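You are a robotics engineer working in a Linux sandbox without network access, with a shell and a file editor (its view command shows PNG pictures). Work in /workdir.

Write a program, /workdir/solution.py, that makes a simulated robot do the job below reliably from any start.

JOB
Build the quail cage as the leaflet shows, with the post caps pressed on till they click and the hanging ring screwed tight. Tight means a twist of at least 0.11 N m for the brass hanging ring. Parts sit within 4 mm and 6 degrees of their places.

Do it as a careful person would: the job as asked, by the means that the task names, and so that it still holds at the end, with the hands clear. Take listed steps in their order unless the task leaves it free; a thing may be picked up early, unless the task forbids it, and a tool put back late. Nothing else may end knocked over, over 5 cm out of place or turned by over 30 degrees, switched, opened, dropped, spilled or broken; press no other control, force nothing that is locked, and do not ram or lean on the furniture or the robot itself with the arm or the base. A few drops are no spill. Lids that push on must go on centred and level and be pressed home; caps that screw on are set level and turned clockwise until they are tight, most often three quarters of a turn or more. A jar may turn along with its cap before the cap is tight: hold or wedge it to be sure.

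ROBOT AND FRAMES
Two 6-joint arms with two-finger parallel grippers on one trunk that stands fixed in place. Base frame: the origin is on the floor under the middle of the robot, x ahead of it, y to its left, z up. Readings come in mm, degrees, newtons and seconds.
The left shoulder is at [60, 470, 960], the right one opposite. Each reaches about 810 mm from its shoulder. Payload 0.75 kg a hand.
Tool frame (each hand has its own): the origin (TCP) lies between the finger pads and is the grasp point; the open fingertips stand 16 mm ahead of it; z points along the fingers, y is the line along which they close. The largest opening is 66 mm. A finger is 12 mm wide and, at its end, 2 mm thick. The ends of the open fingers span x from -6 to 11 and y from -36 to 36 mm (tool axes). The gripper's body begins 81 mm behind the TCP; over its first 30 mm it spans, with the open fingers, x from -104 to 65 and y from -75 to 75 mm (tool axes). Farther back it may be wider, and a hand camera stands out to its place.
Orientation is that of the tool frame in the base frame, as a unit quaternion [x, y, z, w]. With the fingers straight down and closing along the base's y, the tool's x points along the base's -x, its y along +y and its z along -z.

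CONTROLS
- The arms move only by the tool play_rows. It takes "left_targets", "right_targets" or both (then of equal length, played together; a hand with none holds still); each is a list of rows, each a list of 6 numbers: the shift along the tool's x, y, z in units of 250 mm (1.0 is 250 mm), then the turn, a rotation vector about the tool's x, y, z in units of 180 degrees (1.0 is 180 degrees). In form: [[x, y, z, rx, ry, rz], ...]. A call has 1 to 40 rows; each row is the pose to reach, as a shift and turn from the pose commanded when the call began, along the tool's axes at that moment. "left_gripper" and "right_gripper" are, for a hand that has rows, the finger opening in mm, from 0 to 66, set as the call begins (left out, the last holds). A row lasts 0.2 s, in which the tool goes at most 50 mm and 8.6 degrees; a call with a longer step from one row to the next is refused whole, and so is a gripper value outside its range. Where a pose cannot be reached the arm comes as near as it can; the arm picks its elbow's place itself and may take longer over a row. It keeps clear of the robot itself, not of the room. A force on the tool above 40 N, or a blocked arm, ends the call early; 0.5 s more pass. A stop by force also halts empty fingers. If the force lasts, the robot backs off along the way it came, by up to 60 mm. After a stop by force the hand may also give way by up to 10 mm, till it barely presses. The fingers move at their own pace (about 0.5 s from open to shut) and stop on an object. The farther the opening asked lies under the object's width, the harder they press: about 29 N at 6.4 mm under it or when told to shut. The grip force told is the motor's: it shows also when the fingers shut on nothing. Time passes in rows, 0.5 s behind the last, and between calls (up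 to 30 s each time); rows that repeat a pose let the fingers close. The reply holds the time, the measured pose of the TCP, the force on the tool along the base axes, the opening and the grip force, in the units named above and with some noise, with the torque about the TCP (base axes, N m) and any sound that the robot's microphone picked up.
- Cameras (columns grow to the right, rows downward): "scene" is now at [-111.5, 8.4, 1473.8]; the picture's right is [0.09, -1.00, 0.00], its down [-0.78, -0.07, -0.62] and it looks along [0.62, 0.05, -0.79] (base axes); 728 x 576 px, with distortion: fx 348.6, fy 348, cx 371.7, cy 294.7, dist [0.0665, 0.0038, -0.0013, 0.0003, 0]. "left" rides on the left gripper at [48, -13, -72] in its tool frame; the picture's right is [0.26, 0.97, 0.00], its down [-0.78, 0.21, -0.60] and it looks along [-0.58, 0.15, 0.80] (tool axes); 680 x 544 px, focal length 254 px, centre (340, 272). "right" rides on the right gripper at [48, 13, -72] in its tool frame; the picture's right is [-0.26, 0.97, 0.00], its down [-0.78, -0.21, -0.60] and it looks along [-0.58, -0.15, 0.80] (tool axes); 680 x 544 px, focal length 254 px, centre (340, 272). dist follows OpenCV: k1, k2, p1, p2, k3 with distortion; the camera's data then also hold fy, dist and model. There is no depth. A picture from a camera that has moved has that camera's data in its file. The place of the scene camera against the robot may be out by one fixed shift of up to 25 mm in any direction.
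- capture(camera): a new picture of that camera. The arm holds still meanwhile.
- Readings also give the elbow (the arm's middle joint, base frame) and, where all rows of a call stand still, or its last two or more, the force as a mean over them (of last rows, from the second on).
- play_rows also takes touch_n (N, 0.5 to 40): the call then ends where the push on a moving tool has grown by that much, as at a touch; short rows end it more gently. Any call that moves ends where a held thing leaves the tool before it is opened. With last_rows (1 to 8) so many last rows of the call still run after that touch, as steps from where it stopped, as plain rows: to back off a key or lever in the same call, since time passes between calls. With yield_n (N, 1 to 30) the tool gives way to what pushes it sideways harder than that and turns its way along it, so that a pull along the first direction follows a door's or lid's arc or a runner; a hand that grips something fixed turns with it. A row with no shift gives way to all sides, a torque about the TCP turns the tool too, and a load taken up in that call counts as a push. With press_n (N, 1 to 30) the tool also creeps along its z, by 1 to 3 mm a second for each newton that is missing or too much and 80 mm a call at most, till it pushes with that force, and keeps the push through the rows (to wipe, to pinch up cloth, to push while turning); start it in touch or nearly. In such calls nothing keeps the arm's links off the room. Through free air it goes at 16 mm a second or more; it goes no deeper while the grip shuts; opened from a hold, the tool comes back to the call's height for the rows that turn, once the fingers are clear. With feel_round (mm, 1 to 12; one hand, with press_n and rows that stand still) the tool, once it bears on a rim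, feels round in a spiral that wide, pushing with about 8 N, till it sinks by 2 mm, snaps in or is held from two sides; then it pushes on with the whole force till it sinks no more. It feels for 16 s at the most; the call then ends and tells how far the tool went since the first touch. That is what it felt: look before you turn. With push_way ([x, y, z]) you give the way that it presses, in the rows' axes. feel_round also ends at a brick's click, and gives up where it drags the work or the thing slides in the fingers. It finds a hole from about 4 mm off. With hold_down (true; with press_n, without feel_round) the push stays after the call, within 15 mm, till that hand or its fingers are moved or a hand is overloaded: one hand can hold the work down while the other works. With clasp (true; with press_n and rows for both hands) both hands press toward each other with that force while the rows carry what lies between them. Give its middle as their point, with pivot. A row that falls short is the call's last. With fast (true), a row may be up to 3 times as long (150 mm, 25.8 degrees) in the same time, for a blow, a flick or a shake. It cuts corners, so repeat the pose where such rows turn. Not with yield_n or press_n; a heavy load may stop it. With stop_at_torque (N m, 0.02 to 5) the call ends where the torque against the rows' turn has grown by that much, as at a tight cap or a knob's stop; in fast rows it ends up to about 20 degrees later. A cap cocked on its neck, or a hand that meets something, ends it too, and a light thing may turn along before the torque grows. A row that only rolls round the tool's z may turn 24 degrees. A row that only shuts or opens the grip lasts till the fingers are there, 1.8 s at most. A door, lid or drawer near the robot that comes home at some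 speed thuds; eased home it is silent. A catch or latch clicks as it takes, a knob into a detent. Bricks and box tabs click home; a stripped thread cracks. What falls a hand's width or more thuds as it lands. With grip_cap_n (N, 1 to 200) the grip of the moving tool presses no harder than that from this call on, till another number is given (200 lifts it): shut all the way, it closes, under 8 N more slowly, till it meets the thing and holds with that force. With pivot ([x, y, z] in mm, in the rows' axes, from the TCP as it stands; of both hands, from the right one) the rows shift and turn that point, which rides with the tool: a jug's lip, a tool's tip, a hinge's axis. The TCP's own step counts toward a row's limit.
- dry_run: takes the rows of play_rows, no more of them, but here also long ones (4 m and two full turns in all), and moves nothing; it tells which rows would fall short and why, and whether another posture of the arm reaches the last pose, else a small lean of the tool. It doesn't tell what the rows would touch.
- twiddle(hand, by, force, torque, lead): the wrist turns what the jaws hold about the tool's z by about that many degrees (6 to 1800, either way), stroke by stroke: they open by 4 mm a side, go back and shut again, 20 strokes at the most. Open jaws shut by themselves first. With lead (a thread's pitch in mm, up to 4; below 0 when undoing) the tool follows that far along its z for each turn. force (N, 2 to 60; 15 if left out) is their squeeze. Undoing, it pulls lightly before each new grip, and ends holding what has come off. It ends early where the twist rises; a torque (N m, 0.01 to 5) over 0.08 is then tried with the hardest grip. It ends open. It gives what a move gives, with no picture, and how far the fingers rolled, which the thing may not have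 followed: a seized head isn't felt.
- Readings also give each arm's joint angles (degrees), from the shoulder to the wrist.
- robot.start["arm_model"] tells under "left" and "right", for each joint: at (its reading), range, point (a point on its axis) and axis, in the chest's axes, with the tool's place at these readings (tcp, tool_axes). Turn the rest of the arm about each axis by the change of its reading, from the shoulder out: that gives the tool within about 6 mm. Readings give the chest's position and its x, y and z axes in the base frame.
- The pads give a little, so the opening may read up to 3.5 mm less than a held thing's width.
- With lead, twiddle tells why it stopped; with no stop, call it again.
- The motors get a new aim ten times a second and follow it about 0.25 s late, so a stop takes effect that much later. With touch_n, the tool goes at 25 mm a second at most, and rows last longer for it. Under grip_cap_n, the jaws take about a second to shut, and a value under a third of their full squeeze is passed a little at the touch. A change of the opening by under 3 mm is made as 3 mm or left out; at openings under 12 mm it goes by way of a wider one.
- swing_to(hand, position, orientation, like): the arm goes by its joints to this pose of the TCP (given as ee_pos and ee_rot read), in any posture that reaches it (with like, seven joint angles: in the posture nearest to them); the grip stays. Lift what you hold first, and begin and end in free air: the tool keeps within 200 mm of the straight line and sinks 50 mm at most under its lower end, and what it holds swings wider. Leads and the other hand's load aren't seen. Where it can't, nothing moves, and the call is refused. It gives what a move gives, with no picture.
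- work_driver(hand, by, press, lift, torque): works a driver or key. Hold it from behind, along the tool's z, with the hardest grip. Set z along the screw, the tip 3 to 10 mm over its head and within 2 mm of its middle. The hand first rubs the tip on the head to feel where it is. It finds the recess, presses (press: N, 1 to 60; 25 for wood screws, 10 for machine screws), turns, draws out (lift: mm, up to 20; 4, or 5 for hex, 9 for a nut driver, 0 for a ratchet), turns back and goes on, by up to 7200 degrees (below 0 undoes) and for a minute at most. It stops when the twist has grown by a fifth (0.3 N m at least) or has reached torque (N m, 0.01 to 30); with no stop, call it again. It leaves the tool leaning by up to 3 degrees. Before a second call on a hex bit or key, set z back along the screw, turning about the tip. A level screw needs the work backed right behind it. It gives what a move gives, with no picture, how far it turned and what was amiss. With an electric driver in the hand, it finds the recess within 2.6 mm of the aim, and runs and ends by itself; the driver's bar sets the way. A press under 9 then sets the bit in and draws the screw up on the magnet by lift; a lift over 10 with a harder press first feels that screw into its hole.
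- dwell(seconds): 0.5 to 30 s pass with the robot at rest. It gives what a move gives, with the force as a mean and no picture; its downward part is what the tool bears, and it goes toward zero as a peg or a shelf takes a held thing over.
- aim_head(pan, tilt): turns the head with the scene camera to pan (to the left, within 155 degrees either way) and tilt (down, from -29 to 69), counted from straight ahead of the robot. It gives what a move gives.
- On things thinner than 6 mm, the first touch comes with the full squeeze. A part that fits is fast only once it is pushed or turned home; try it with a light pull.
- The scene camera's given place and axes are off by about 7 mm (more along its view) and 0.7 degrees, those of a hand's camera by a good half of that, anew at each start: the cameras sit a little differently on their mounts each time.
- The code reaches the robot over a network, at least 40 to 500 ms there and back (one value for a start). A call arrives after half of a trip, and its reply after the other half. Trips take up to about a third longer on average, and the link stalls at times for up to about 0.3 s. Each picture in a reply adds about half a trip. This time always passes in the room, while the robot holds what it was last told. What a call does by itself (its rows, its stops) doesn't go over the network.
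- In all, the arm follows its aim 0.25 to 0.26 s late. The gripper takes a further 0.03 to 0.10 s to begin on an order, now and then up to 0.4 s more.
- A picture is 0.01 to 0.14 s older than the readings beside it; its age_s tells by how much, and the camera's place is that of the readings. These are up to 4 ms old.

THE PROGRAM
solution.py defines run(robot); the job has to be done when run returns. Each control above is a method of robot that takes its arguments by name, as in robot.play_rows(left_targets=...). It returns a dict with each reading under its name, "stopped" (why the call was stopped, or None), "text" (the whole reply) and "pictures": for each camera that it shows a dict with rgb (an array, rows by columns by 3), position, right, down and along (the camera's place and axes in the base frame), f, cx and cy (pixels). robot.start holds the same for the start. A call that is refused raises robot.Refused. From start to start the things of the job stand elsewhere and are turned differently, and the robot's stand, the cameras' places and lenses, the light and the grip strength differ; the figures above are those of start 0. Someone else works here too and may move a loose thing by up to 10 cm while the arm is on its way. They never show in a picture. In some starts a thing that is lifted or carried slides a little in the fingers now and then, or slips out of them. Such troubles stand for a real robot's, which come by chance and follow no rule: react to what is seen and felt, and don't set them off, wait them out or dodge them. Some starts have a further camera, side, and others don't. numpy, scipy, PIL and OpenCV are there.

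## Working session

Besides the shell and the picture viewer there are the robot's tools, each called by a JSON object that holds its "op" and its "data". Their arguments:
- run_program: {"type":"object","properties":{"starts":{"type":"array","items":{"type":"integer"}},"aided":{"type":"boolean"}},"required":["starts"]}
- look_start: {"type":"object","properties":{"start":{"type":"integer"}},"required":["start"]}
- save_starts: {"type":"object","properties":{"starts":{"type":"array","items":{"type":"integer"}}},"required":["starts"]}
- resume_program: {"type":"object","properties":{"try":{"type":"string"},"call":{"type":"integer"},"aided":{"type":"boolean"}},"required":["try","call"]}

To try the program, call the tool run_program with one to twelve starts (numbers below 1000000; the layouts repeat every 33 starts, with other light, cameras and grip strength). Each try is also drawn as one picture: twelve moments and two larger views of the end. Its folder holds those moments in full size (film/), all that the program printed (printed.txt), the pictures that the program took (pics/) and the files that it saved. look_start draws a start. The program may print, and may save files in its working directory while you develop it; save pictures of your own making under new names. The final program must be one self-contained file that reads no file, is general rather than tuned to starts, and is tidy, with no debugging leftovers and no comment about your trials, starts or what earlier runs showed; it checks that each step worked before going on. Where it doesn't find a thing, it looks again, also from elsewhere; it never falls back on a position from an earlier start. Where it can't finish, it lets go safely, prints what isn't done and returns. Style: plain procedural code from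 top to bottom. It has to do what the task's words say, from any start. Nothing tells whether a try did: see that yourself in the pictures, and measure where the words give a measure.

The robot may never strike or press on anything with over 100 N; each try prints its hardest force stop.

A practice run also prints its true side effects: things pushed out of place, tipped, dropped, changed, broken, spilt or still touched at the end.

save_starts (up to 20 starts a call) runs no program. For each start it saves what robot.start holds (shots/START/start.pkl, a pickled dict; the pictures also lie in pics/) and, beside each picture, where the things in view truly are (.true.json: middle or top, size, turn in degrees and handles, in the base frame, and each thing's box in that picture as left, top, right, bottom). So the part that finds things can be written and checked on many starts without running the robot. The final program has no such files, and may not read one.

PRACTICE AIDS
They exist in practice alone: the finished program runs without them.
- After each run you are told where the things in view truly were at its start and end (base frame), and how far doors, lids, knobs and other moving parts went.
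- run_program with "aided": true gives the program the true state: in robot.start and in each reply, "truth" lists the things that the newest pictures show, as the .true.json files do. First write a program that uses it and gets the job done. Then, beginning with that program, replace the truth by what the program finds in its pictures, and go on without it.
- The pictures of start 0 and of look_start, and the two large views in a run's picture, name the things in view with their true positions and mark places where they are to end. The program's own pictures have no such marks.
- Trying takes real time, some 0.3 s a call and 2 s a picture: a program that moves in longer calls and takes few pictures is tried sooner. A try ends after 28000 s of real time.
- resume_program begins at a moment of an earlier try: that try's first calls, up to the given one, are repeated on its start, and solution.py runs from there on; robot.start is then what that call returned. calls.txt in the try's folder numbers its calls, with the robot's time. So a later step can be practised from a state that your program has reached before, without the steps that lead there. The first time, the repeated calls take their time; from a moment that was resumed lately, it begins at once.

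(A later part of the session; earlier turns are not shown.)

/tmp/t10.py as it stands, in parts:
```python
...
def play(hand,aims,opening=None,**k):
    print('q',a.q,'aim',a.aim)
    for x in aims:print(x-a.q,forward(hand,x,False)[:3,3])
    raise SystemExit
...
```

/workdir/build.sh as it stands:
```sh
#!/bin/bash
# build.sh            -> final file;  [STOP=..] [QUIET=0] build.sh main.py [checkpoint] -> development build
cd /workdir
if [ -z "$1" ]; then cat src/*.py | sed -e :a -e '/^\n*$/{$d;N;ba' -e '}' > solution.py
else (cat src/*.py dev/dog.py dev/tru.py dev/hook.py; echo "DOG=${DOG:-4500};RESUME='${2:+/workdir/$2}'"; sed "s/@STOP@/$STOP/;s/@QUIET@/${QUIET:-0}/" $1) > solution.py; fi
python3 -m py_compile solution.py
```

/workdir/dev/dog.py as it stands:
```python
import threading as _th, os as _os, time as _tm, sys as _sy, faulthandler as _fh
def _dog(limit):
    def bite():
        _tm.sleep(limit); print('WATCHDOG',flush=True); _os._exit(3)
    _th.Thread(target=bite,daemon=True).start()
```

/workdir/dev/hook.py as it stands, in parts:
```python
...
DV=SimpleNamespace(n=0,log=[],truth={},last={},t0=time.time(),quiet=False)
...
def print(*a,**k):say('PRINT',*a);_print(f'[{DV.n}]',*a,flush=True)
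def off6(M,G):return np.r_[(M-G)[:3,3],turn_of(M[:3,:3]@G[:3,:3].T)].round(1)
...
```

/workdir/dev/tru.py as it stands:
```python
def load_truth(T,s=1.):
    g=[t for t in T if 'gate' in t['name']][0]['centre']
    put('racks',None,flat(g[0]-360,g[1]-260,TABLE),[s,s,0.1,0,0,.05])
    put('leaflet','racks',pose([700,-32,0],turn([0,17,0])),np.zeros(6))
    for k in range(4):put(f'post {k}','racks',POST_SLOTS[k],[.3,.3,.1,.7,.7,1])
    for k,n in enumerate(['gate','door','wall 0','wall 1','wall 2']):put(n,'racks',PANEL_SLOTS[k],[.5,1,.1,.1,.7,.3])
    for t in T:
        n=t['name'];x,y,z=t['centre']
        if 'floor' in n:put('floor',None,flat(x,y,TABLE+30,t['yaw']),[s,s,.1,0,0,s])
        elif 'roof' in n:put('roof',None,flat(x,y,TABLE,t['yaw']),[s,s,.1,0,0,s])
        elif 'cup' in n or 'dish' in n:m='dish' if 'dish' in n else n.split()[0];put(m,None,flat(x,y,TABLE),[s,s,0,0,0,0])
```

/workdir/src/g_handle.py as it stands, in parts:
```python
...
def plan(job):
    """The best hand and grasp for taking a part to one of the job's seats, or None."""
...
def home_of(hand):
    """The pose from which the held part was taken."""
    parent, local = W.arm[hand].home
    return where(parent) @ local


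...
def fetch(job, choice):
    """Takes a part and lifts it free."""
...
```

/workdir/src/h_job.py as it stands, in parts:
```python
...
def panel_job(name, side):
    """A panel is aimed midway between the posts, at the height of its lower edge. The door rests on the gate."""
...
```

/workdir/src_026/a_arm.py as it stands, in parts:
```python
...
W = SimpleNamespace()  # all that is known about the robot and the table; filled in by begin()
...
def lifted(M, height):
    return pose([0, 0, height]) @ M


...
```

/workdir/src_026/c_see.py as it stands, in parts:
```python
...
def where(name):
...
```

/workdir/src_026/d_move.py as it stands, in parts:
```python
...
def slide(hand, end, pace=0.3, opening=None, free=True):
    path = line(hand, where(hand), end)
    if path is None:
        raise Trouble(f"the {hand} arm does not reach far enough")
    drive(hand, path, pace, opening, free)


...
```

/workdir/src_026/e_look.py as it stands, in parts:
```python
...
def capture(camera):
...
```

{"op": "resume_program", "data": {"try": "026_start107", "call": 438, "aided": true}}

```text
start 107: the program ran to its end; ended at 753 s after 16 calls; force stops 0; side effects: qafas panel is still touched; picture: runs/030_start107/film.png
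truly, at the start (base frame, mm): cage floor middle [587.0, 157.0, 748.0], turned 24.0 degrees; yellow seed cup middle [342.0, 380.0, 749.0], turned -122.0 degrees; blue grit cup middle [392.0, 176.0, 749.0], turned 151.0 degrees; white sand dish middle [385.0, 98.0, 749.0], turned 10.0 degrees; grooved corner post middle [445.0, -40.0, 828.0], turned -90.0 degrees; grooved corner post middle [510.0, -40.0, 828.0], turned -90.0 degrees; grooved corner post middle [575.0, -40.0, 828.0], turned -90.0 degrees; grooved corner post middle [640.0, -40.0, 828.0], turned -90.0 degrees; red feeding gate middle [410.0, 400.0, 762.0], turned -90.0 degrees; teal cage door middle [470.0, 400.0, 785.0], turned -90.0 degrees; barred wall panel middle [530.0, 400.0, 808.0], turned -90.0 degrees; barred wall panel middle [590.0, 400.0, 808.0], turned -90.0 degrees; barred wall panel middle [650.0, 400.0, 808.0], turned -90.0 degrees; domed cage roof middle [581.0, -268.0, 775.0], turned -136.0 degrees; brass post cap middle [324.0, -149.0, 744.0], turned -106.0 degrees; brass post cap middle [388.0, -114.0, 744.0], turned 17.0 degrees
truly, at the end (base frame, mm): cage floor middle [393.0, 110.0, 748.0], turned 0.0 degrees; yellow seed cup middle [358.0, 70.0, 765.0], turned -152.0 degrees; blue grit cup middle [430.0, 70.0, 765.0], turned 150.0 degrees; white sand dish middle [393.0, 145.0, 765.0], turned 18.0 degrees; grooved corner post middle [479.0, 195.0, 839.0], turned -90.0 degrees; grooved corner post middle [309.0, 195.0, 839.0], turned -89.0 degrees; grooved corner post middle [478.0, 25.0, 839.0], turned -90.0 degrees; grooved corner post middle [308.0, 25.0, 839.0], turned -91.0 degrees; red feeding gate middle [410.0, 400.0, 762.0], turned -90.0 degrees; teal cage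 door middle [470.0, 400.0, 785.0], turned -90.0 degrees; barred wall panel middle [308.0, 110.0, 832.0], turned -90.0 degrees; barred wall panel middle [590.0, 400.0, 808.0], turned -90.0 degrees; barred wall panel middle [652.0, 399.0, 814.0], turned -90.0 degrees; domed cage roof middle [581.0, -268.0, 775.0], turned -136.0 degrees; brass post cap middle [324.0, -149.0, 744.0], turned -106.0 degrees; brass post cap middle [575.0, 642.0, 744.0], turned 13.0 degrees
[446] z [ 0.13 -0.   -0.99] [647.06 399.39 864.02]
[447] start tool [-1.2  0.4 -0.1  0.1  0.5 -0.2] F [-11.4, 1.4, 7.3] op 4.5 q-aim [ 0.7 -0.5  1.1] [([650.0, 400.0, 809.0], 0, -90.0)]
[449] 0.2 tool [-1.2  0.1  0.1  0.2  0.4 -0.2] F [12.2, -2.3, -4.0] op 4.5 q-aim [4.  0.7 1.3] [([650.0, 400.0, 809.0], 0, -90.0)]
[451] 0.4 tool [ 0.7 -0.6  4.6 -0.1 -0.  -0.3] F [-2.2, 0.1, -8.8] op 5.4 q-aim [4.4 0.3 1.7] [([651.0, 399.0, 813.0], 1, -90.0)]
[453] 0.6 tool [ 1.5 -0.3  5.4 -0.  -0.3 -0.2] F [1.3, -2.2, -8.9] op 5.8 q-aim [4.8 0.5 1.6] [([652.0, 399.0, 814.0], 2, -90.0)]
[454] END Trouble('the left arm is held up')
```

```bash
cd /workdir; cat > dev/x1.py <<'EOF'
def rep(hand,tag,T0):
    r=W.reply;W.robot.capture(camera=hand)
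    t=[t for t in DV.truth if 'wall' in t['name'] and t['centre'][0]>620]
    a=W.arm[hand]
    print(tag,'tool',off6(where(hand),T0),'F',r[hand+'_force'],'op',a.opening,r[hand+'_finger_force'],'q-aim',(a.q-a.aim)[[1,2,4]].round(1),[(x['centre'],x['tilt'],x['yaw']) for x in t])
def lift(hand,job):
    a=W.arm[hand];T0=home_of(hand)@a.grasp.taken;print('z',T0[:3,2],T0[:3,3]);rep(hand,'start',T0)
    play(hand,[a.aim]*2,grip_cap_n=9);rep(hand,'capped',T0)
    for h in @STOP@:
        slide(hand,lifted(T0,h),0.2,free=False);rep(hand,h,T0)
    play(hand,[a.aim]*2,grip_cap_n=200);rep(hand,'uncapped',T0)
    raise ValueError
def dev_run(robot):
    DV.quiet=1
    job=panel_job('wall 2','back');c=plan(job);job.mates=[]
    fetch(job,c)
EOF
STOP='(15,30,45)' DOG=1500 ./build.sh dev/x1.py runs/026_start107/ck_438.pkl
```

```text
(no output)
```

{"op": "resume_program", "data": {"try": "026_start107", "call": 438, "aided": true}}

```text
start 107: the program ran to its end; ended at 754 s after 19 calls; force stops 0; side effects: qafas panel is still touched; picture: runs/031_start107/film.png
truly, at the start (base frame, mm): cage floor middle [587.0, 157.0, 748.0], turned 24.0 degrees; yellow seed cup middle [342.0, 380.0, 749.0], turned -122.0 degrees; blue grit cup middle [392.0, 176.0, 749.0], turned 151.0 degrees; white sand dish middle [385.0, 98.0, 749.0], turned 10.0 degrees; grooved corner post middle [445.0, -40.0, 828.0], turned -90.0 degrees; grooved corner post middle [510.0, -40.0, 828.0], turned -90.0 degrees; grooved corner post middle [575.0, -40.0, 828.0], turned -90.0 degrees; grooved corner post middle [640.0, -40.0, 828.0], turned -90.0 degrees; red feeding gate middle [410.0, 400.0, 762.0], turned -90.0 degrees; teal cage door middle [470.0, 400.0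, 785.0], turned -90.0 degrees; barred wall panel middle [530.0, 400.0, 808.0], turned -90.0 degrees; barred wall panel middle [590.0, 400.0, 808.0], turned -90.0 degrees; barred wall panel middle [650.0, 400.0, 808.0], turned -90.0 degrees; domed cage roof middle [581.0, -268.0, 775.0], turned -136.0 degrees; brass post cap middle [324.0, -149.0, 744.0], turned -106.0 degrees; brass post cap middle [388.0, -114.0, 744.0], turned 17.0 degrees
truly, at the end (base frame, mm): cage floor middle [393.0, 110.0, 748.0], turned 0.0 degrees; yellow seed cup middle [358.0, 70.0, 765.0], turned -152.0 degrees; blue grit cup middle [430.0, 70.0, 765.0], turned 150.0 degrees; white sand dish middle [393.0, 145.0, 765.0], turned 18.0 degrees; grooved corner post middle [479.0, 195.0, 839.0], turned -90.0 degrees; grooved corner post middle [309.0, 195.0, 839.0], turned -89.0 degrees; grooved corner post middle [478.0, 25.0, 839.0], turned -90.0 degrees; grooved corner post middle [308.0, 25.0, 839.0], turned -91.0 degrees; red feeding gate middle [410.0, 400.0, 762.0], turned -90.0 degrees; teal cage door middle [470.0, 400.0, 785.0], turned -90.0 degrees; barred wall panel middle [308.0, 110.0, 832.0], turned -90.0 degrees; barred wall panel middle [590.0, 400.0, 808.0], turned -90.0 degrees; barred wall panel middle [660.0, 401.0, 847.0], turned -90.0 degrees; domed cage roof middle [581.0, -268.0, 775.0], turned -136.0 degrees; brass post cap middle [324.0, -149.0, 744.0], turned -106.0 degrees; brass post cap middle [575.0, 642.0, 744.0], turned 13.0 degrees
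[446] z [ 0.13  0.   -0.99] [647.24 399.38 864.03]
[447] start tool [-1.8  0.6 -0.4  0.1  0.6 -0.1] F [-14.9, 1.0, 6.4] op 4.5 31.7 q-aim [ 0.6 -0.3  1.1] [([650.0, 400.0, 809.0], 0, -90.0)]
[449] capped tool [-0.9  0.5 -2.5  0.1  0.2  0.1] F [7.5, -1.8, 7.8] op 5.8 10.3 q-aim [0.6 0.2 0.3] [([651.0, 400.0, 809.0], 1, -90.0)]
[451] 15 tool [-0.2  0.1 11.9  0.   0.2  0.2] F [-0.9, 0.8, -6.9] op 5.8 8.0 q-aim [ 3.3  0.5 -0.2] [([651.0, 401.0, 813.0], 1, -90.0)]
[453] 30 tool [ 0.2 -1.1 28.   0.1  0.1  0.1] F [12.7, -1.0, -4.3] op 5.8 7.9 q-aim [3.4 0.1 0.1] [([651.0, 401.0, 829.0], 1, -90.0)]
[455] 45 tool [-0.3 -0.6 43.5  0.2  0.  -0.2] F [-0.1, -0.5, -6.2] op 5.4 7.3 q-aim [ 3.1  0.7 -0.2] [([654.0, 401.0, 845.0], 2, -90.0)]
[457] uncapped tool [-0.3 -0.4 44.5 -0.1  0.  -0.1] F [1.7, -0.4, -5.8] op 3.5 31.9 q-aim [ 3.   0.7 -0.1] [([660.0, 401.0, 847.0], 8, -90.0)]
[457] END ValueError()
```

```bash
cd /workdir; sed -i 's/grip_cap_n=9/grip_cap_n=14/' dev/x1.py; STOP='(6,15,45)' DOG=1500 ./build.sh dev/x1.py runs/026_start107/ck_438.pkl
```

```text
(no output)
```

{"op": "resume_program", "data": {"try": "026_start107", "call": 438, "aided": true}}

```text
start 107: the program ran to its end; ended at 756 s after 20 calls; force stops 0; side effects: qafas panel is still touched; picture: runs/032_start107/film.png
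truly, at the start (base frame, mm): cage floor middle [587.0, 157.0, 748.0], turned 24.0 degrees; yellow seed cup middle [342.0, 380.0, 749.0], turned -122.0 degrees; blue grit cup middle [392.0, 176.0, 749.0], turned 151.0 degrees; white sand dish middle [385.0, 98.0, 749.0], turned 10.0 degrees; grooved corner post middle [445.0, -40.0, 828.0], turned -90.0 degrees; grooved corner post middle [510.0, -40.0, 828.0], turned -90.0 degrees; grooved corner post middle [575.0, -40.0, 828.0], turned -90.0 degrees; grooved corner post middle [640.0, -40.0, 828.0], turned -90.0 degrees; red feeding gate middle [410.0, 400.0, 762.0], turned -90.0 degrees; teal cage door middle [470.0, 400.0, 785.0], turned -90.0 degrees; barred wall panel middle [530.0, 400.0, 808.0], turned -90.0 degrees; barred wall panel middle [590.0, 400.0, 808.0], turned -90.0 degrees; barred wall panel middle [650.0, 400.0, 808.0], turned -90.0 degrees; domed cage roof middle [581.0, -268.0, 775.0], turned -136.0 degrees; brass post cap middle [324.0, -149.0, 744.0], turned -106.0 degrees; brass post cap middle [388.0, -114.0, 744.0], turned 17.0 degrees
truly, at the end (base frame, mm): cage floor middle [393.0, 110.0, 748.0], turned 0.0 degrees; yellow seed cup middle [358.0, 70.0, 765.0], turned -152.0 degrees; blue grit cup middle [430.0, 70.0, 765.0], turned 150.0 degrees; white sand dish middle [393.0, 145.0, 765.0], turned 18.0 degrees; grooved corner post middle [479.0, 195.0, 839.0], turned -90.0 degrees; grooved corner post middle [309.0, 195.0, 839.0], turned -89.0 degrees; grooved corner post middle [478.0, 25.0, 839.0], turned -90.0 degrees; grooved corner post middle [308.0, 25.0, 839.0], turned -91.0 degrees; red feeding gate middle [410.0, 400.0, 762.0], turned -90.0 degrees; teal cage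 door middle [470.0, 400.0, 785.0], turned -90.0 degrees; barred wall panel middle [308.0, 110.0, 832.0], turned -90.0 degrees; barred wall panel middle [590.0, 400.0, 808.0], turned -90.0 degrees; barred wall panel middle [658.0, 399.0, 847.0], turned -90.0 degrees; domed cage roof middle [581.0, -268.0, 775.0], turned -136.0 degrees; brass post cap middle [324.0, -149.0, 744.0], turned -106.0 degrees; brass post cap middle [575.0, 642.0, 744.0], turned 13.0 degrees
[447] z [ 0.11 -0.   -0.99] [648.45 399.23 864.01]
[448] start tool [-2.7  0.5 -2.1 -0.2  1.  -0. ] F [-19.5, 2.4, 3.2] op 3.5 31.7 q-aim [ 0.7 -0.2  1.1] [([650.0, 400.0, 809.0], 0, -90.0)]
[450] capped tool [-2.2  0.5 -2.1 -0.1  0.8  0.1] F [-4.7, 0.9, 4.6] op 4.2 14.8 q-aim [ 0.7 -0.2  1. ] [([650.0, 400.0, 808.0], 0, -90.0)]
[452] 6 tool [-1.8 -0.4  3.7  0.   0.8  0.1] F [-6.8, 0.4, -6.9] op 4.2 13.9 q-aim [ 3.5 -0.1  0.9] [([650.0, 400.0, 814.0], 0, -90.0)]
[454] 15 tool [-0.1  0.5 12.7  0.1  0.3  0.2] F [-1.3, 0.2, -7.3] op 5.1 12.7 q-aim [3.5 0.  0.3] [([651.0, 400.0, 814.0], 1, -90.0)]
[456] 45 tool [ 0.4  0.7 44.7 -0.2  0.2 -0. ] F [-21.7, 2.3, -3.6] op 3.8 12.9 q-aim [ 1.1 -0.5  0.6] [([657.0, 400.0, 846.0], 4, -90.0)]
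[458] uncapped tool [ 0.9  0.3 45.9 -0.4  0.2 -0. ] F [-2.5, -0.4, 1.1] op 3.5 32.5 q-aim [ 1.4 -1.2  1. ] [([658.0, 399.0, 847.0], 5, -90.0)]
[458] END ValueError()
```

```bash
cd /workdir; python3 dev/lg.py 026_start106 480 560 | cut -c1-200 | grep -v "splay\|try slid" | head -50
```

```text
483 rl dish=100 blue=71 yellow=98 p0=78 p2=88 p3=93 f=75 w0=86 w 0:[1.5 -2.1 1.1 -0.3 0.2 -0.2] | F[-0.2 -2. ] wall 0[0.5 2. 0.6]t2/1.8
492 lowered to 128.6
494 rl blue=44 yellow=100 p0=77 p2=71 p3=88 f=76 w0=83 w 0:[0.8 -1.7 0.6 -0. 0.1 -0.] | F[ 0.2 -2.2] wall 0[-0.5 1.2 0.6]t0/0.2
503 lowered to 15.4
503 go_on 15.4
508 rl dish=83 blue=63 yellow=90 p0=92 p1=70 p2=89 p3=37 f=76 w0=88 p 2:[-0.1 -0.2 -0. 1. 3.6 -0.4] w 0:[-0.3 -1.3 12.8 -0.1 0.6 0.5] | F[ 0.3 -2.2] post 3[6.5 0.5 0.2]t4/0.1 wall 0[-1.6 0.9 -0.8]t0/0
508 PRINT Trying again: the wall 0 is not in both grooves
511 l blue=60 yellow=79 p0=89 p2=52 p3=29 f=49 w0=87 | F[ 0.4 -2.9] post 3[6.5 0.4 0.2]t4/0.1 wall 0[-2.4 1.2 -0.9]t0/0.6
513 l blue=67 yellow=75 p0=89 p2=56 p3=30 f=41 w0=83 | F[-0.1 -2.7] post 3[6.3 0.7 0.2]t4/0.1 wall 0[-2.7 1.1 -0.9]t0/0.5
519 fingers 0 2.6 27.4
522 l w0=77 w 0:[1.6 -0.3 -0.9 -0.1 0.7 0.3] | wall 0[ 0.8 -1.5 -1.2]t1/1.0
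525 l w0=98 w 0:[-1.2 -2. -0.2 0.4 0.3 0.4] | wall 0[-1.2 -4.8 0.3]t1/0.3
529 lowered to 27.8
535 lowered to 26.1
541 lowered to 25.9
550 lowered to -0.4
554 l w0=93 | wall 0[ 1.2 -5.8 -0.5]t0/0.2
556 l dish=82 blue=79 yellow=80 p0=52 p1=83 p2=69 p3=86 f=44 p 1:[0.2 -0.7 -0. -0.5 0.1 -1.6] p 2:[0.5 -0.5 -0. -0.8 -4.3 0.9] | F[ 0.3 -3.4]
557 r dish=98 blue=73 yellow=100 p0=78 p1=78 p2=77 p3=82 f=87 | F[ 0. -2.8]
557 pegs_fit True 1[0.6 1.2] 3[-0. 1.7] 2[-0.6 0.2] 0[-0.6 0.8]
559 l w0=89 w 0:[-1.6 0.3 0.1 0. 0.1 0.3] | wall 0[-0.3 -5.5 -0.4]t0/0.2
```

```bash
cd /workdir; python3 dev/lg.py 026_start106 712 927 | cut -c1-260 | grep -v "try slid" | sed 's/the commanded pose.*//' | uniq | head -90
```

```text
715 rl dish=100 blue=60 yellow=100 p0=84 p1=69 p3=72 f=75 w1=97 | F[ 0.2 -1.2] wall 1[0.3 1.3 1.1]t0/0.2
715 splay -0.4 h 0.6
715 sits wall 1 True [0.2 0.9]
715 CK place_wall right
715 splay -0.6 h -24.6
718 l w2=73 w 2:[-2.9 0. 1.3 0. -0.1 0.] | wall 2[ 0.8 -0.7 -0.1]t0/0.5
720 l w2=81 | wall 2[ 0.8 -0.7 -0.3]t0/0.5
723 fingers 0 6.7 27.4
724 PRINT Trying again: the left arm is held up
725 STOPPED play_rows stopped in row 5 (left hand): the held thing left the tool; 
725 PRINT Trying again: the wall 2 has slipped out
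729 l door=84 ring=63
729 discover left wall 2[652. 344. 739.] scans
729 splay -0.6 h -23.3
732 l w2=93 | wall 2[ 1. -4.9 -1. ]t0/0.6
734 l w2=83 | wall 2[ 0.1 -5.2 -1.8]t0/0.5
737 fingers 0 3.7 26.9
738 STOPPED play_rows stopped in row 7 (left hand): the force on the tool passed its limit at 48 N (the readings are from after the stop); 
738 PRINT Trying again: the left arm was stopped: stopped in row 7 (left hand): the force on the tool passed its limit at 48 N (the readings are from after the stop); 
742 l w2=77 w 2:[1.9 0.5 -1.2 -0.9 -0.4 0.3] | wall 2[ 1.5 -3.5 -3. ]t0/0.8
743 splay -0.6 h -26.2
746 l w2=75 | wall 2[ 2.2 -2.9 -2.8]t0/0.6
748 l w2=91 | wall 2[ 2.3 -2.8 -2.8]t0/0.5
753 fingers 0 4.4 27.4
754 STOPPED play_rows stopped in row 8 (left hand): the force on the tool passed its limit at 44 N (the readings are from after the stop); 
754 PRINT Trying again: the left arm was stopped: stopped in row 8 (left hand): the force on the tool passed its limit at 44 N (the readings are from after the stop); 
758 l w2=97 | wall 2[ 2.6 -2.9 -2.8]t0/0.2
759 splay -0.6 h -26.1
762 l w2=87 w 2:[-0.8 -0.3 -1.6 -0.2 0.4 -0.2] | wall 2[ 2.3 -3. -4.5]t0/0.5
764 l w2=82 | wall 2[ 2.3 -2.9 -4.3]t0/0.6
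768 fingers 0 6.3 27.1
769 STOPPED play_rows stopped in row 8 (left hand): the force on the tool passed its limit at 50 N (the readings are from after the stop); 
769 PRINT Trying again: the left arm was stopped: stopped in row 8 (left hand): the force on the tool passed its limit at 50 N (the readings are from after the stop); 
773 l w2=97 | wall 2[ 2. -3. -4.4]t0/0.6
774 splay -0.6 h -27.7
776 l w2=79 | wall 2[ 1.1 -3.2 -3.3]t0/0.5
778 l w2=89 | wall 2[ 0.7 -3.7 -3.6]t0/0.5
781 fingers 0 4.1 26.5
783 l w2=90 w 2:[-3.4 5.3 3.1 6.6 1.2 -1.8] | wall 2[ 1.1 -6.5 0.2]t3/6.7
790 rl w2=77 | F[ 0.2 -1.2] wall 2[ 3. 0.8 -0.8]t6/1.1
793 rl dish=98 blue=82 yellow=100 p0=82 p1=59 p2=74 f=53 w2=90 w 2:[3.3 -3.6 1.2 -0.7 -5.1 1.] | F[ 0.3 -1.5] wall 2[-0.5 0.5 -0.1]t6/6.1
797 rl dish=91 blue=62 yellow=100 p0=91 p1=53 p2=86 f=70 w2=85 w 2:[0.9 -2.6 -0.4 -0.2 0.2 0.] | F[ 0.3 -1.5] wall 2[ 0. 0.6 -1.7]t0/0.1
800 rl dish=100 blue=76 yellow=100 p0=95 p1=72 p2=77 f=55 w2=79 w 2:[0.4 -2.2 1.3 -0.2 -0.1 -0.2] | F[ 0.2 -1.7] wall 2[-0.5 0.4 -0.6]t0/0.3
803 rl dish=98 blue=67 yellow=100 p0=95 p1=74 p2=85 f=64 w2=80 w 2:[1.2 -2.8 0.1 -0.1 0. -0.1] | F[ 0.1 -1.7] wall 2[ 0.5 -0.3 -1.4]t0/0.2
806 rl dish=100 blue=64 yellow=100 p0=76 p1=79 p2=74 p3=95 f=57 w2=80 w 2:[-0.2 -2.4 1.3 -0.2 -0.2 -0.2] | F[-0.5 -1.7] wall 2[ 0.3 0.7 -1.1]t0/0.3
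806 splay 2.0 h 147.4
813 lowered to 127.9
815 rl dish=99 blue=63 yellow=100 p0=85 p1=81 p2=81 p3=90 f=57 w2=82 | F[-0.7 -1.5] wall 2[ 0.9 0.5 -0.6]t1/0.8
821 lowered to 32.8
821 go_on 32.8
826 rl dish=100 blue=70 yellow=99 p0=88 p1=54 p2=85 p3=91 f=69 w2=91 | F[-0.8 -1.5] wall 2[-1.4 0.2 0. ]t0/0.6
826 splay -1.6 h -0.6
826 sits wall 2 True [0.9 1.4]
826 CK place_panel gate front
826 splay -1.2 h -23.9
829 l gate=52 | gate[ 2.1 -2.1 -0.1]t0/0.7
831 l gate=64 | gate[ 2.1 -2. -0.1]t0/0.7
834 fingers 0 2.6 27.4
836 l gate=71 gate:[2. -0.8 0.1 0.2 -0.5 0.1] | gate[ 0.5 -2.7 -0.4]t1/1.1
840 rl dish=100 blue=62 yellow=100 p0=79 p1=46 p2=89 p3=40 f=30 gate=82 | F[-0.2 -1.5] gate[ 0.3 0.5 -0.8]t1/0.6
844 rl dish=83 blue=63 yellow=74 p0=62 p1=46 p2=52 p3=72 f=65 gate=63 gate:[1.7 0. 1.2 -0.1 0.5 -0.2] | F[ 1.1 -2. ] gate[-0.6 2.2 -0.3]t0/0.4
844 splay -1.1 h 152.8
854 lowered to 126.4
856 rl dish=100 blue=63 yellow=77 p0=69 p1=49 p2=32 p3=63 f=57 gate=54 | F[ 1.5 -2.2] post 2[-2.8 1.5 -0.6]t2/0.5 gate[-1.7 3.2 -1.3]t1/0.7
863 lowered to 40.4
863 go_on 40.4
868 rl dish=100 blue=62 yellow=87 p0=77 p1=51 p2=45 p3=50 f=65 gate=82 p 1:[-0.3 0.3 0.1 -1.6 0.2 -0.] | F[ 0.9 -2.1] post 0[-0.5 -5.1 -1.6]t3/0.4 post 2[-2.2 6.9 -0.6]t4/1.7 post 3[ 0.1 4.8 -0.4]t3/0.1 gate[ -1.5 1.8 -17.1]t3/0.6
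868 splay -3.5 h -0.1
868 sits gate True [2.8 0.1]
868 CK place_panel door front
868 splay -3.5 h -69.9
872 l door=46 | door[ 1.5 -3.8 -0.2]t0/0.5
874 l door=51 | door[ 0.3 -3.5 -0.2]t0/0.5
877 fingers 0 2.6 27.0
879 l door=80 | door[-1.2 -5.4 -0.7]t0/0.2
884 rl dish=96 p2=53 p3=21 f=16 door=78 | F[ 1.2 -2.1] post 0[-1.3 -4.2 -1.7]t3/0.3 post 2[-1.2 7.6 -0.6]t4/1.7 post 3[ 0.9 4. -0.4]t3/0.1 door[-1.7 -1.1 -1. ]t0/0.8
888 rl dish=99 blue=70 yellow=100 p0=78 p1=60 p2=54 p3=35 f=35 door=87 p 0:[-0.3 0. -0. -2.8 0. 0.1] | F[ 0.6 -1.8] post 2[-1. 7.2 -0.6]t4/1.9 post 3[ 0.6 4.3 -0.3]t3/0.1 door[ 0.1 0.9 -0.6]t0/0.5
894 rl dish=100 blue=63 yellow=100 p0=69 p2=35 p3=32 f=73 door=82 | F[ 0.3 -2.1] post 2[-1.1 7. -0.6]t4/1.9 post 3[ 0.4 4.5 -0.3]t3/0.1 door[-0.5 0.6 -0.9]t0/0.6
894 splay 3.7 h 105.1
901 lowered to 79.9
903 rl dish=99 blue=62 yellow=100 p0=67 p1=31 p2=65 p3=25 f=71 door=74 door:[-0.8 -1.7 0.7 0. 0.2 -0.] | F[-0. -2.1] post 2[-0.8 6.5 -0.5]t4/1.8 post 3[ 0.4 4.4 -0.3]t3/0.1 door[-0.9 0. -0.4]t0/0.2
907 MOVED red feeding gate [483.0, 92.0, 803.0] -93.0 [484.0, 92.0, 793.0] -93.0
910 lowered to 2.1
910 go_on 2.1
912 MOVED teal cage door [487.0, 93.0, 858.0] -91.0 [532.0, 92.0, 819.0] -92.0
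913 MOVED teal cage door [532.0, 92.0, 819.0] -92.0 [540.0, 92.0, 752.0] -91.0
915 rl dish=100 blue=69 yellow=100 p0=91 p1=0 p2=48 p3=32 f=66 door=23 | F[-0.5 -2.3] post 1[ 0.6 -4.7 -0.8]t5/2.1 post 2[-0.4 8.6 -1.5]t5/1.8 post 3[ 0.6 6.2 -0.3]t4/0.1
918 rl dish=86 blue=74 yellow=90 p0=67 p1=71 p2=47 p3=0 f=62 door=18 p 1:[0. 0.4 0.1 -2.3 -0.1 -0.8] | F[-0.2 -2. ] post 2[-0.3 8.6 -1.5]t5/1.8 post 3[ 0.6 6.2 -0.3]t4/0.1
922 rl dish=82 blue=65 yellow=94 p0=80 p2=42 p3=29 f=30 door=31 | F[-0.1 -2. ] post 2[-0.4 8.5 -1.5]t5/1.9 post 3[ 0.5 6.3 -0.3]t4/0.1
922 discover left scans doo42
```

```bash
cd /workdir; wc -l src/*.py; grep -n "^def \|^[A-Z_]* *=" src/g_handle.py src/h_job.py src/z_run.py
```

```text
   152 src/a_arm.py
   171 src/b_parts.py
   416 src/c_see.py
   314 src/d_move.py
   229 src/e_look.py
   216 src/f_find.py
   525 src/g_handle.py
   600 src/h_job.py
   169 src/z_run.py
  2792 total
src/g_handle.py:3:ROUND = range(0, 360, 15)
src/g_handle.py:4:BACK = 45.0  # the length of the straight approach
src/g_handle.py:5:EMPTY = 0.8  # fingers that close further than this hold nothing
src/g_handle.py:8:def grasps_at(points, yaws, tilts, best_tilt, width, depth=9.0, rolls=(0, 180), cost=0.0, leans=(0,), pad=PAD_X,
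src/g_handle.py:21:def make_grasps():
src/g_handle.py:49:def pinches(name, hand):
src/g_handle.py:70:def awkwardness(hand, tool, rise, on_tool, world, open_world=None):
src/g_handle.py:85:def drop_for(hand, grasp, job, seat, world):
src/g_handle.py:95:def seat_for(hand, grasp, job, world, start, memory):
src/g_handle.py:110:def ways_to_take(job, M, grasps=None):
src/g_handle.py:122:def rise_of(job):
src/g_handle.py:130:def plan(job):
src/g_handle.py:148:def landmarks():
src/g_handle.py:153:def tie_pegs():
src/g_handle.py:164:def shaken(share):
src/g_handle.py:174:def spot(name, cameras, spread):
src/g_handle.py:185:def note_rest(name, parent, M):
src/g_handle.py:190:def lose(name):
src/g_handle.py:197:def take(name, hand, grasp):
src/g_handle.py:225:def grasp_in(hand):
src/g_handle.py:230:def post_observer(hand, job, grasp, number, drop, afresh=False):
src/g_handle.py:244:def check_grip(hand):
src/g_handle.py:249:def home_of(hand):
src/g_handle.py:255:def draw_out(hand):
src/g_handle.py:266:def lift(hand, job):
src/g_handle.py:274:def fetch(job, choice):
src/g_handle.py:288:def tool_for(hand, seat):
src/g_handle.py:293:def height_over(name, seat):
src/g_handle.py:297:def lower(hand, job, number, end):
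src/g_handle.py:311:def keys_off(job, seat):
src/g_handle.py:316:def sight(hand, job, number, drop, afresh):
src/g_handle.py:332:def carry_over(hand, job):
src/g_handle.py:351:def splay(posts):
src/g_handle.py:357:def is_wedged(job):
src/g_handle.py:363:def check_grooves(job):
src/g_handle.py:368:def go_on(hand, job, number, drop):
src/g_handle.py:379:def set_down(hand, job):
src/g_handle.py:414:def inspect(hand, job, spread):
src/g_handle.py:429:def let_go(hand, job, seat):
src/g_handle.py:443:def nearest_seat(job):
src/g_handle.py:447:def misfit(job):
src/g_handle.py:455:def has_entered(job):
src/g_handle.py:460:def bring(job, choice):
src/g_handle.py:469:def push_home(job):
src/g_handle.py:486:def sits(job):
src/g_handle.py:504:def deliver(name, stages):
src/h_job.py:3:ON_TABLE = (2, 2, 0.2, 0.2, 0.2, 5)  # how far a part may lie from where it was let go
src/h_job.py:6:def new_job(name, seats, entry, base="floor", mates=(), keys=((0, 0, 0),), hover=None, drops=(0,),
src/h_job.py:18:def spun(M, yaws):
src/h_job.py:22:def building_place():
src/h_job.py:33:def floor_way():
src/h_job.py:51:def off_the_floor(point, poses):
src/h_job.py:56:def free_spots(name, near, wanted):
src/h_job.py:69:def distance_from(hand, point):
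src/h_job.py:73:def own_side(hand, point, least=90):
src/h_job.py:78:def by_the_head(grasp):
src/h_job.py:82:def handy(name, hand, poses, suits):
src/h_job.py:94:def from_above(grasp):
src/h_job.py:98:def lay_job(name, hand, near, wanted, suits):
src/h_job.py:113:def side_job(name, hand, suits=by_the_head):
src/h_job.py:121:def middle_job(name, hand):
src/h_job.py:126:def rescue_job(name):
src/h_job.py:134:def down_job(hand):
src/h_job.py:148:def home_job(hand):
src/h_job.py:154:def nearer_hand(name):
src/h_job.py:158:def in_the_way(name):
src/h_job.py:165:def clear_away(name, hand=None):
src/h_job.py:183:def pinch_floor(way):
src/h_job.py:204:def floor_is_placed():
src/h_job.py:208:def pull_floor(hand, grasp):
src/h_job.py:229:def draw_floor():
src/h_job.py:253:SIDES = {"left": (1, 2), "back": (0, 1), "right": (3, 0), "front": (2, 3)}  # with their corners
src/h_job.py:254:CATCH = 3.5  # a cap that is not yet pressed rests this high over the roof
src/h_job.py:255:ON_STUD = 5.5  # a ring that has found its stud rests lower than this over the knob
src/h_job.py:256:STROKE_END = 160.0  # the farthest that the wrist is rolled
src/h_job.py:257:THREAD = 800.0  # degrees that the ring turns at the least before it is down
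src/h_job.py:258:TIGHT = 0.17  # N m, with a margin over the twist that the ring needs
src/h_job.py:261:def cup_job(name):
src/h_job.py:267:def post_job(name, corner):
src/h_job.py:272:def panel_job(name, side):
src/h_job.py:286:def rack_job(name):
src/h_job.py:292:def roof_job():
src/h_job.py:305:def place(job):
src/h_job.py:310:def place_cup(name):
src/h_job.py:315:def corner_point(corner):
src/h_job.py:319:def place_post():
src/h_job.py:328:def hand_over(name, point, grasps):
src/h_job.py:345:def peg_point(corner):
src/h_job.py:349:def lean_at(corner):
src/h_job.py:354:def straighten(corner):
src/h_job.py:373:def pegs_fit():
src/h_job.py:389:def true_up():
src/h_job.py:400:def place_panel(name, side):
src/h_job.py:413:def place_wall(side):
src/h_job.py:424:def place_roof():
src/h_job.py:430:def cap_job(name, corner):
src/h_job.py:437:def press_cap(job):
src/h_job.py:461:def cap_costs(corner):
src/h_job.py:469:def place_cap():
src/h_job.py:498:def roll_to(hand, angle, step, **options):
src/h_job.py:506:def wrist_angle(hand):
src/h_job.py:510:def note_ring(hand, seat):
src/h_job.py:519:def grip_ring(hand, seat):
src/h_job.py:534:def stroke(hand, seat, sense):
src/h_job.py:549:def find_stud(hand, seat):
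src/h_job.py:559:def screw_on(hand, seat):
src/h_job.py:581:def ring_job(hand):
src/h_job.py:593:def place_ring():
src/z_run.py:3:def begin(robot):
src/z_run.py:25:def overview():
src/z_run.py:38:def survey():
src/z_run.py:53:def make_room():
src/z_run.py:66:def free_hand(hand):
src/z_run.py:88:def grip_anew(hand):
src/z_run.py:105:def attempt(step, *arguments):
src/z_run.py:120:def build():
src/z_run.py:139:def put_back(hand):
src/z_run.py:143:def withdraw(hand):
src/z_run.py:160:def run(robot):
```

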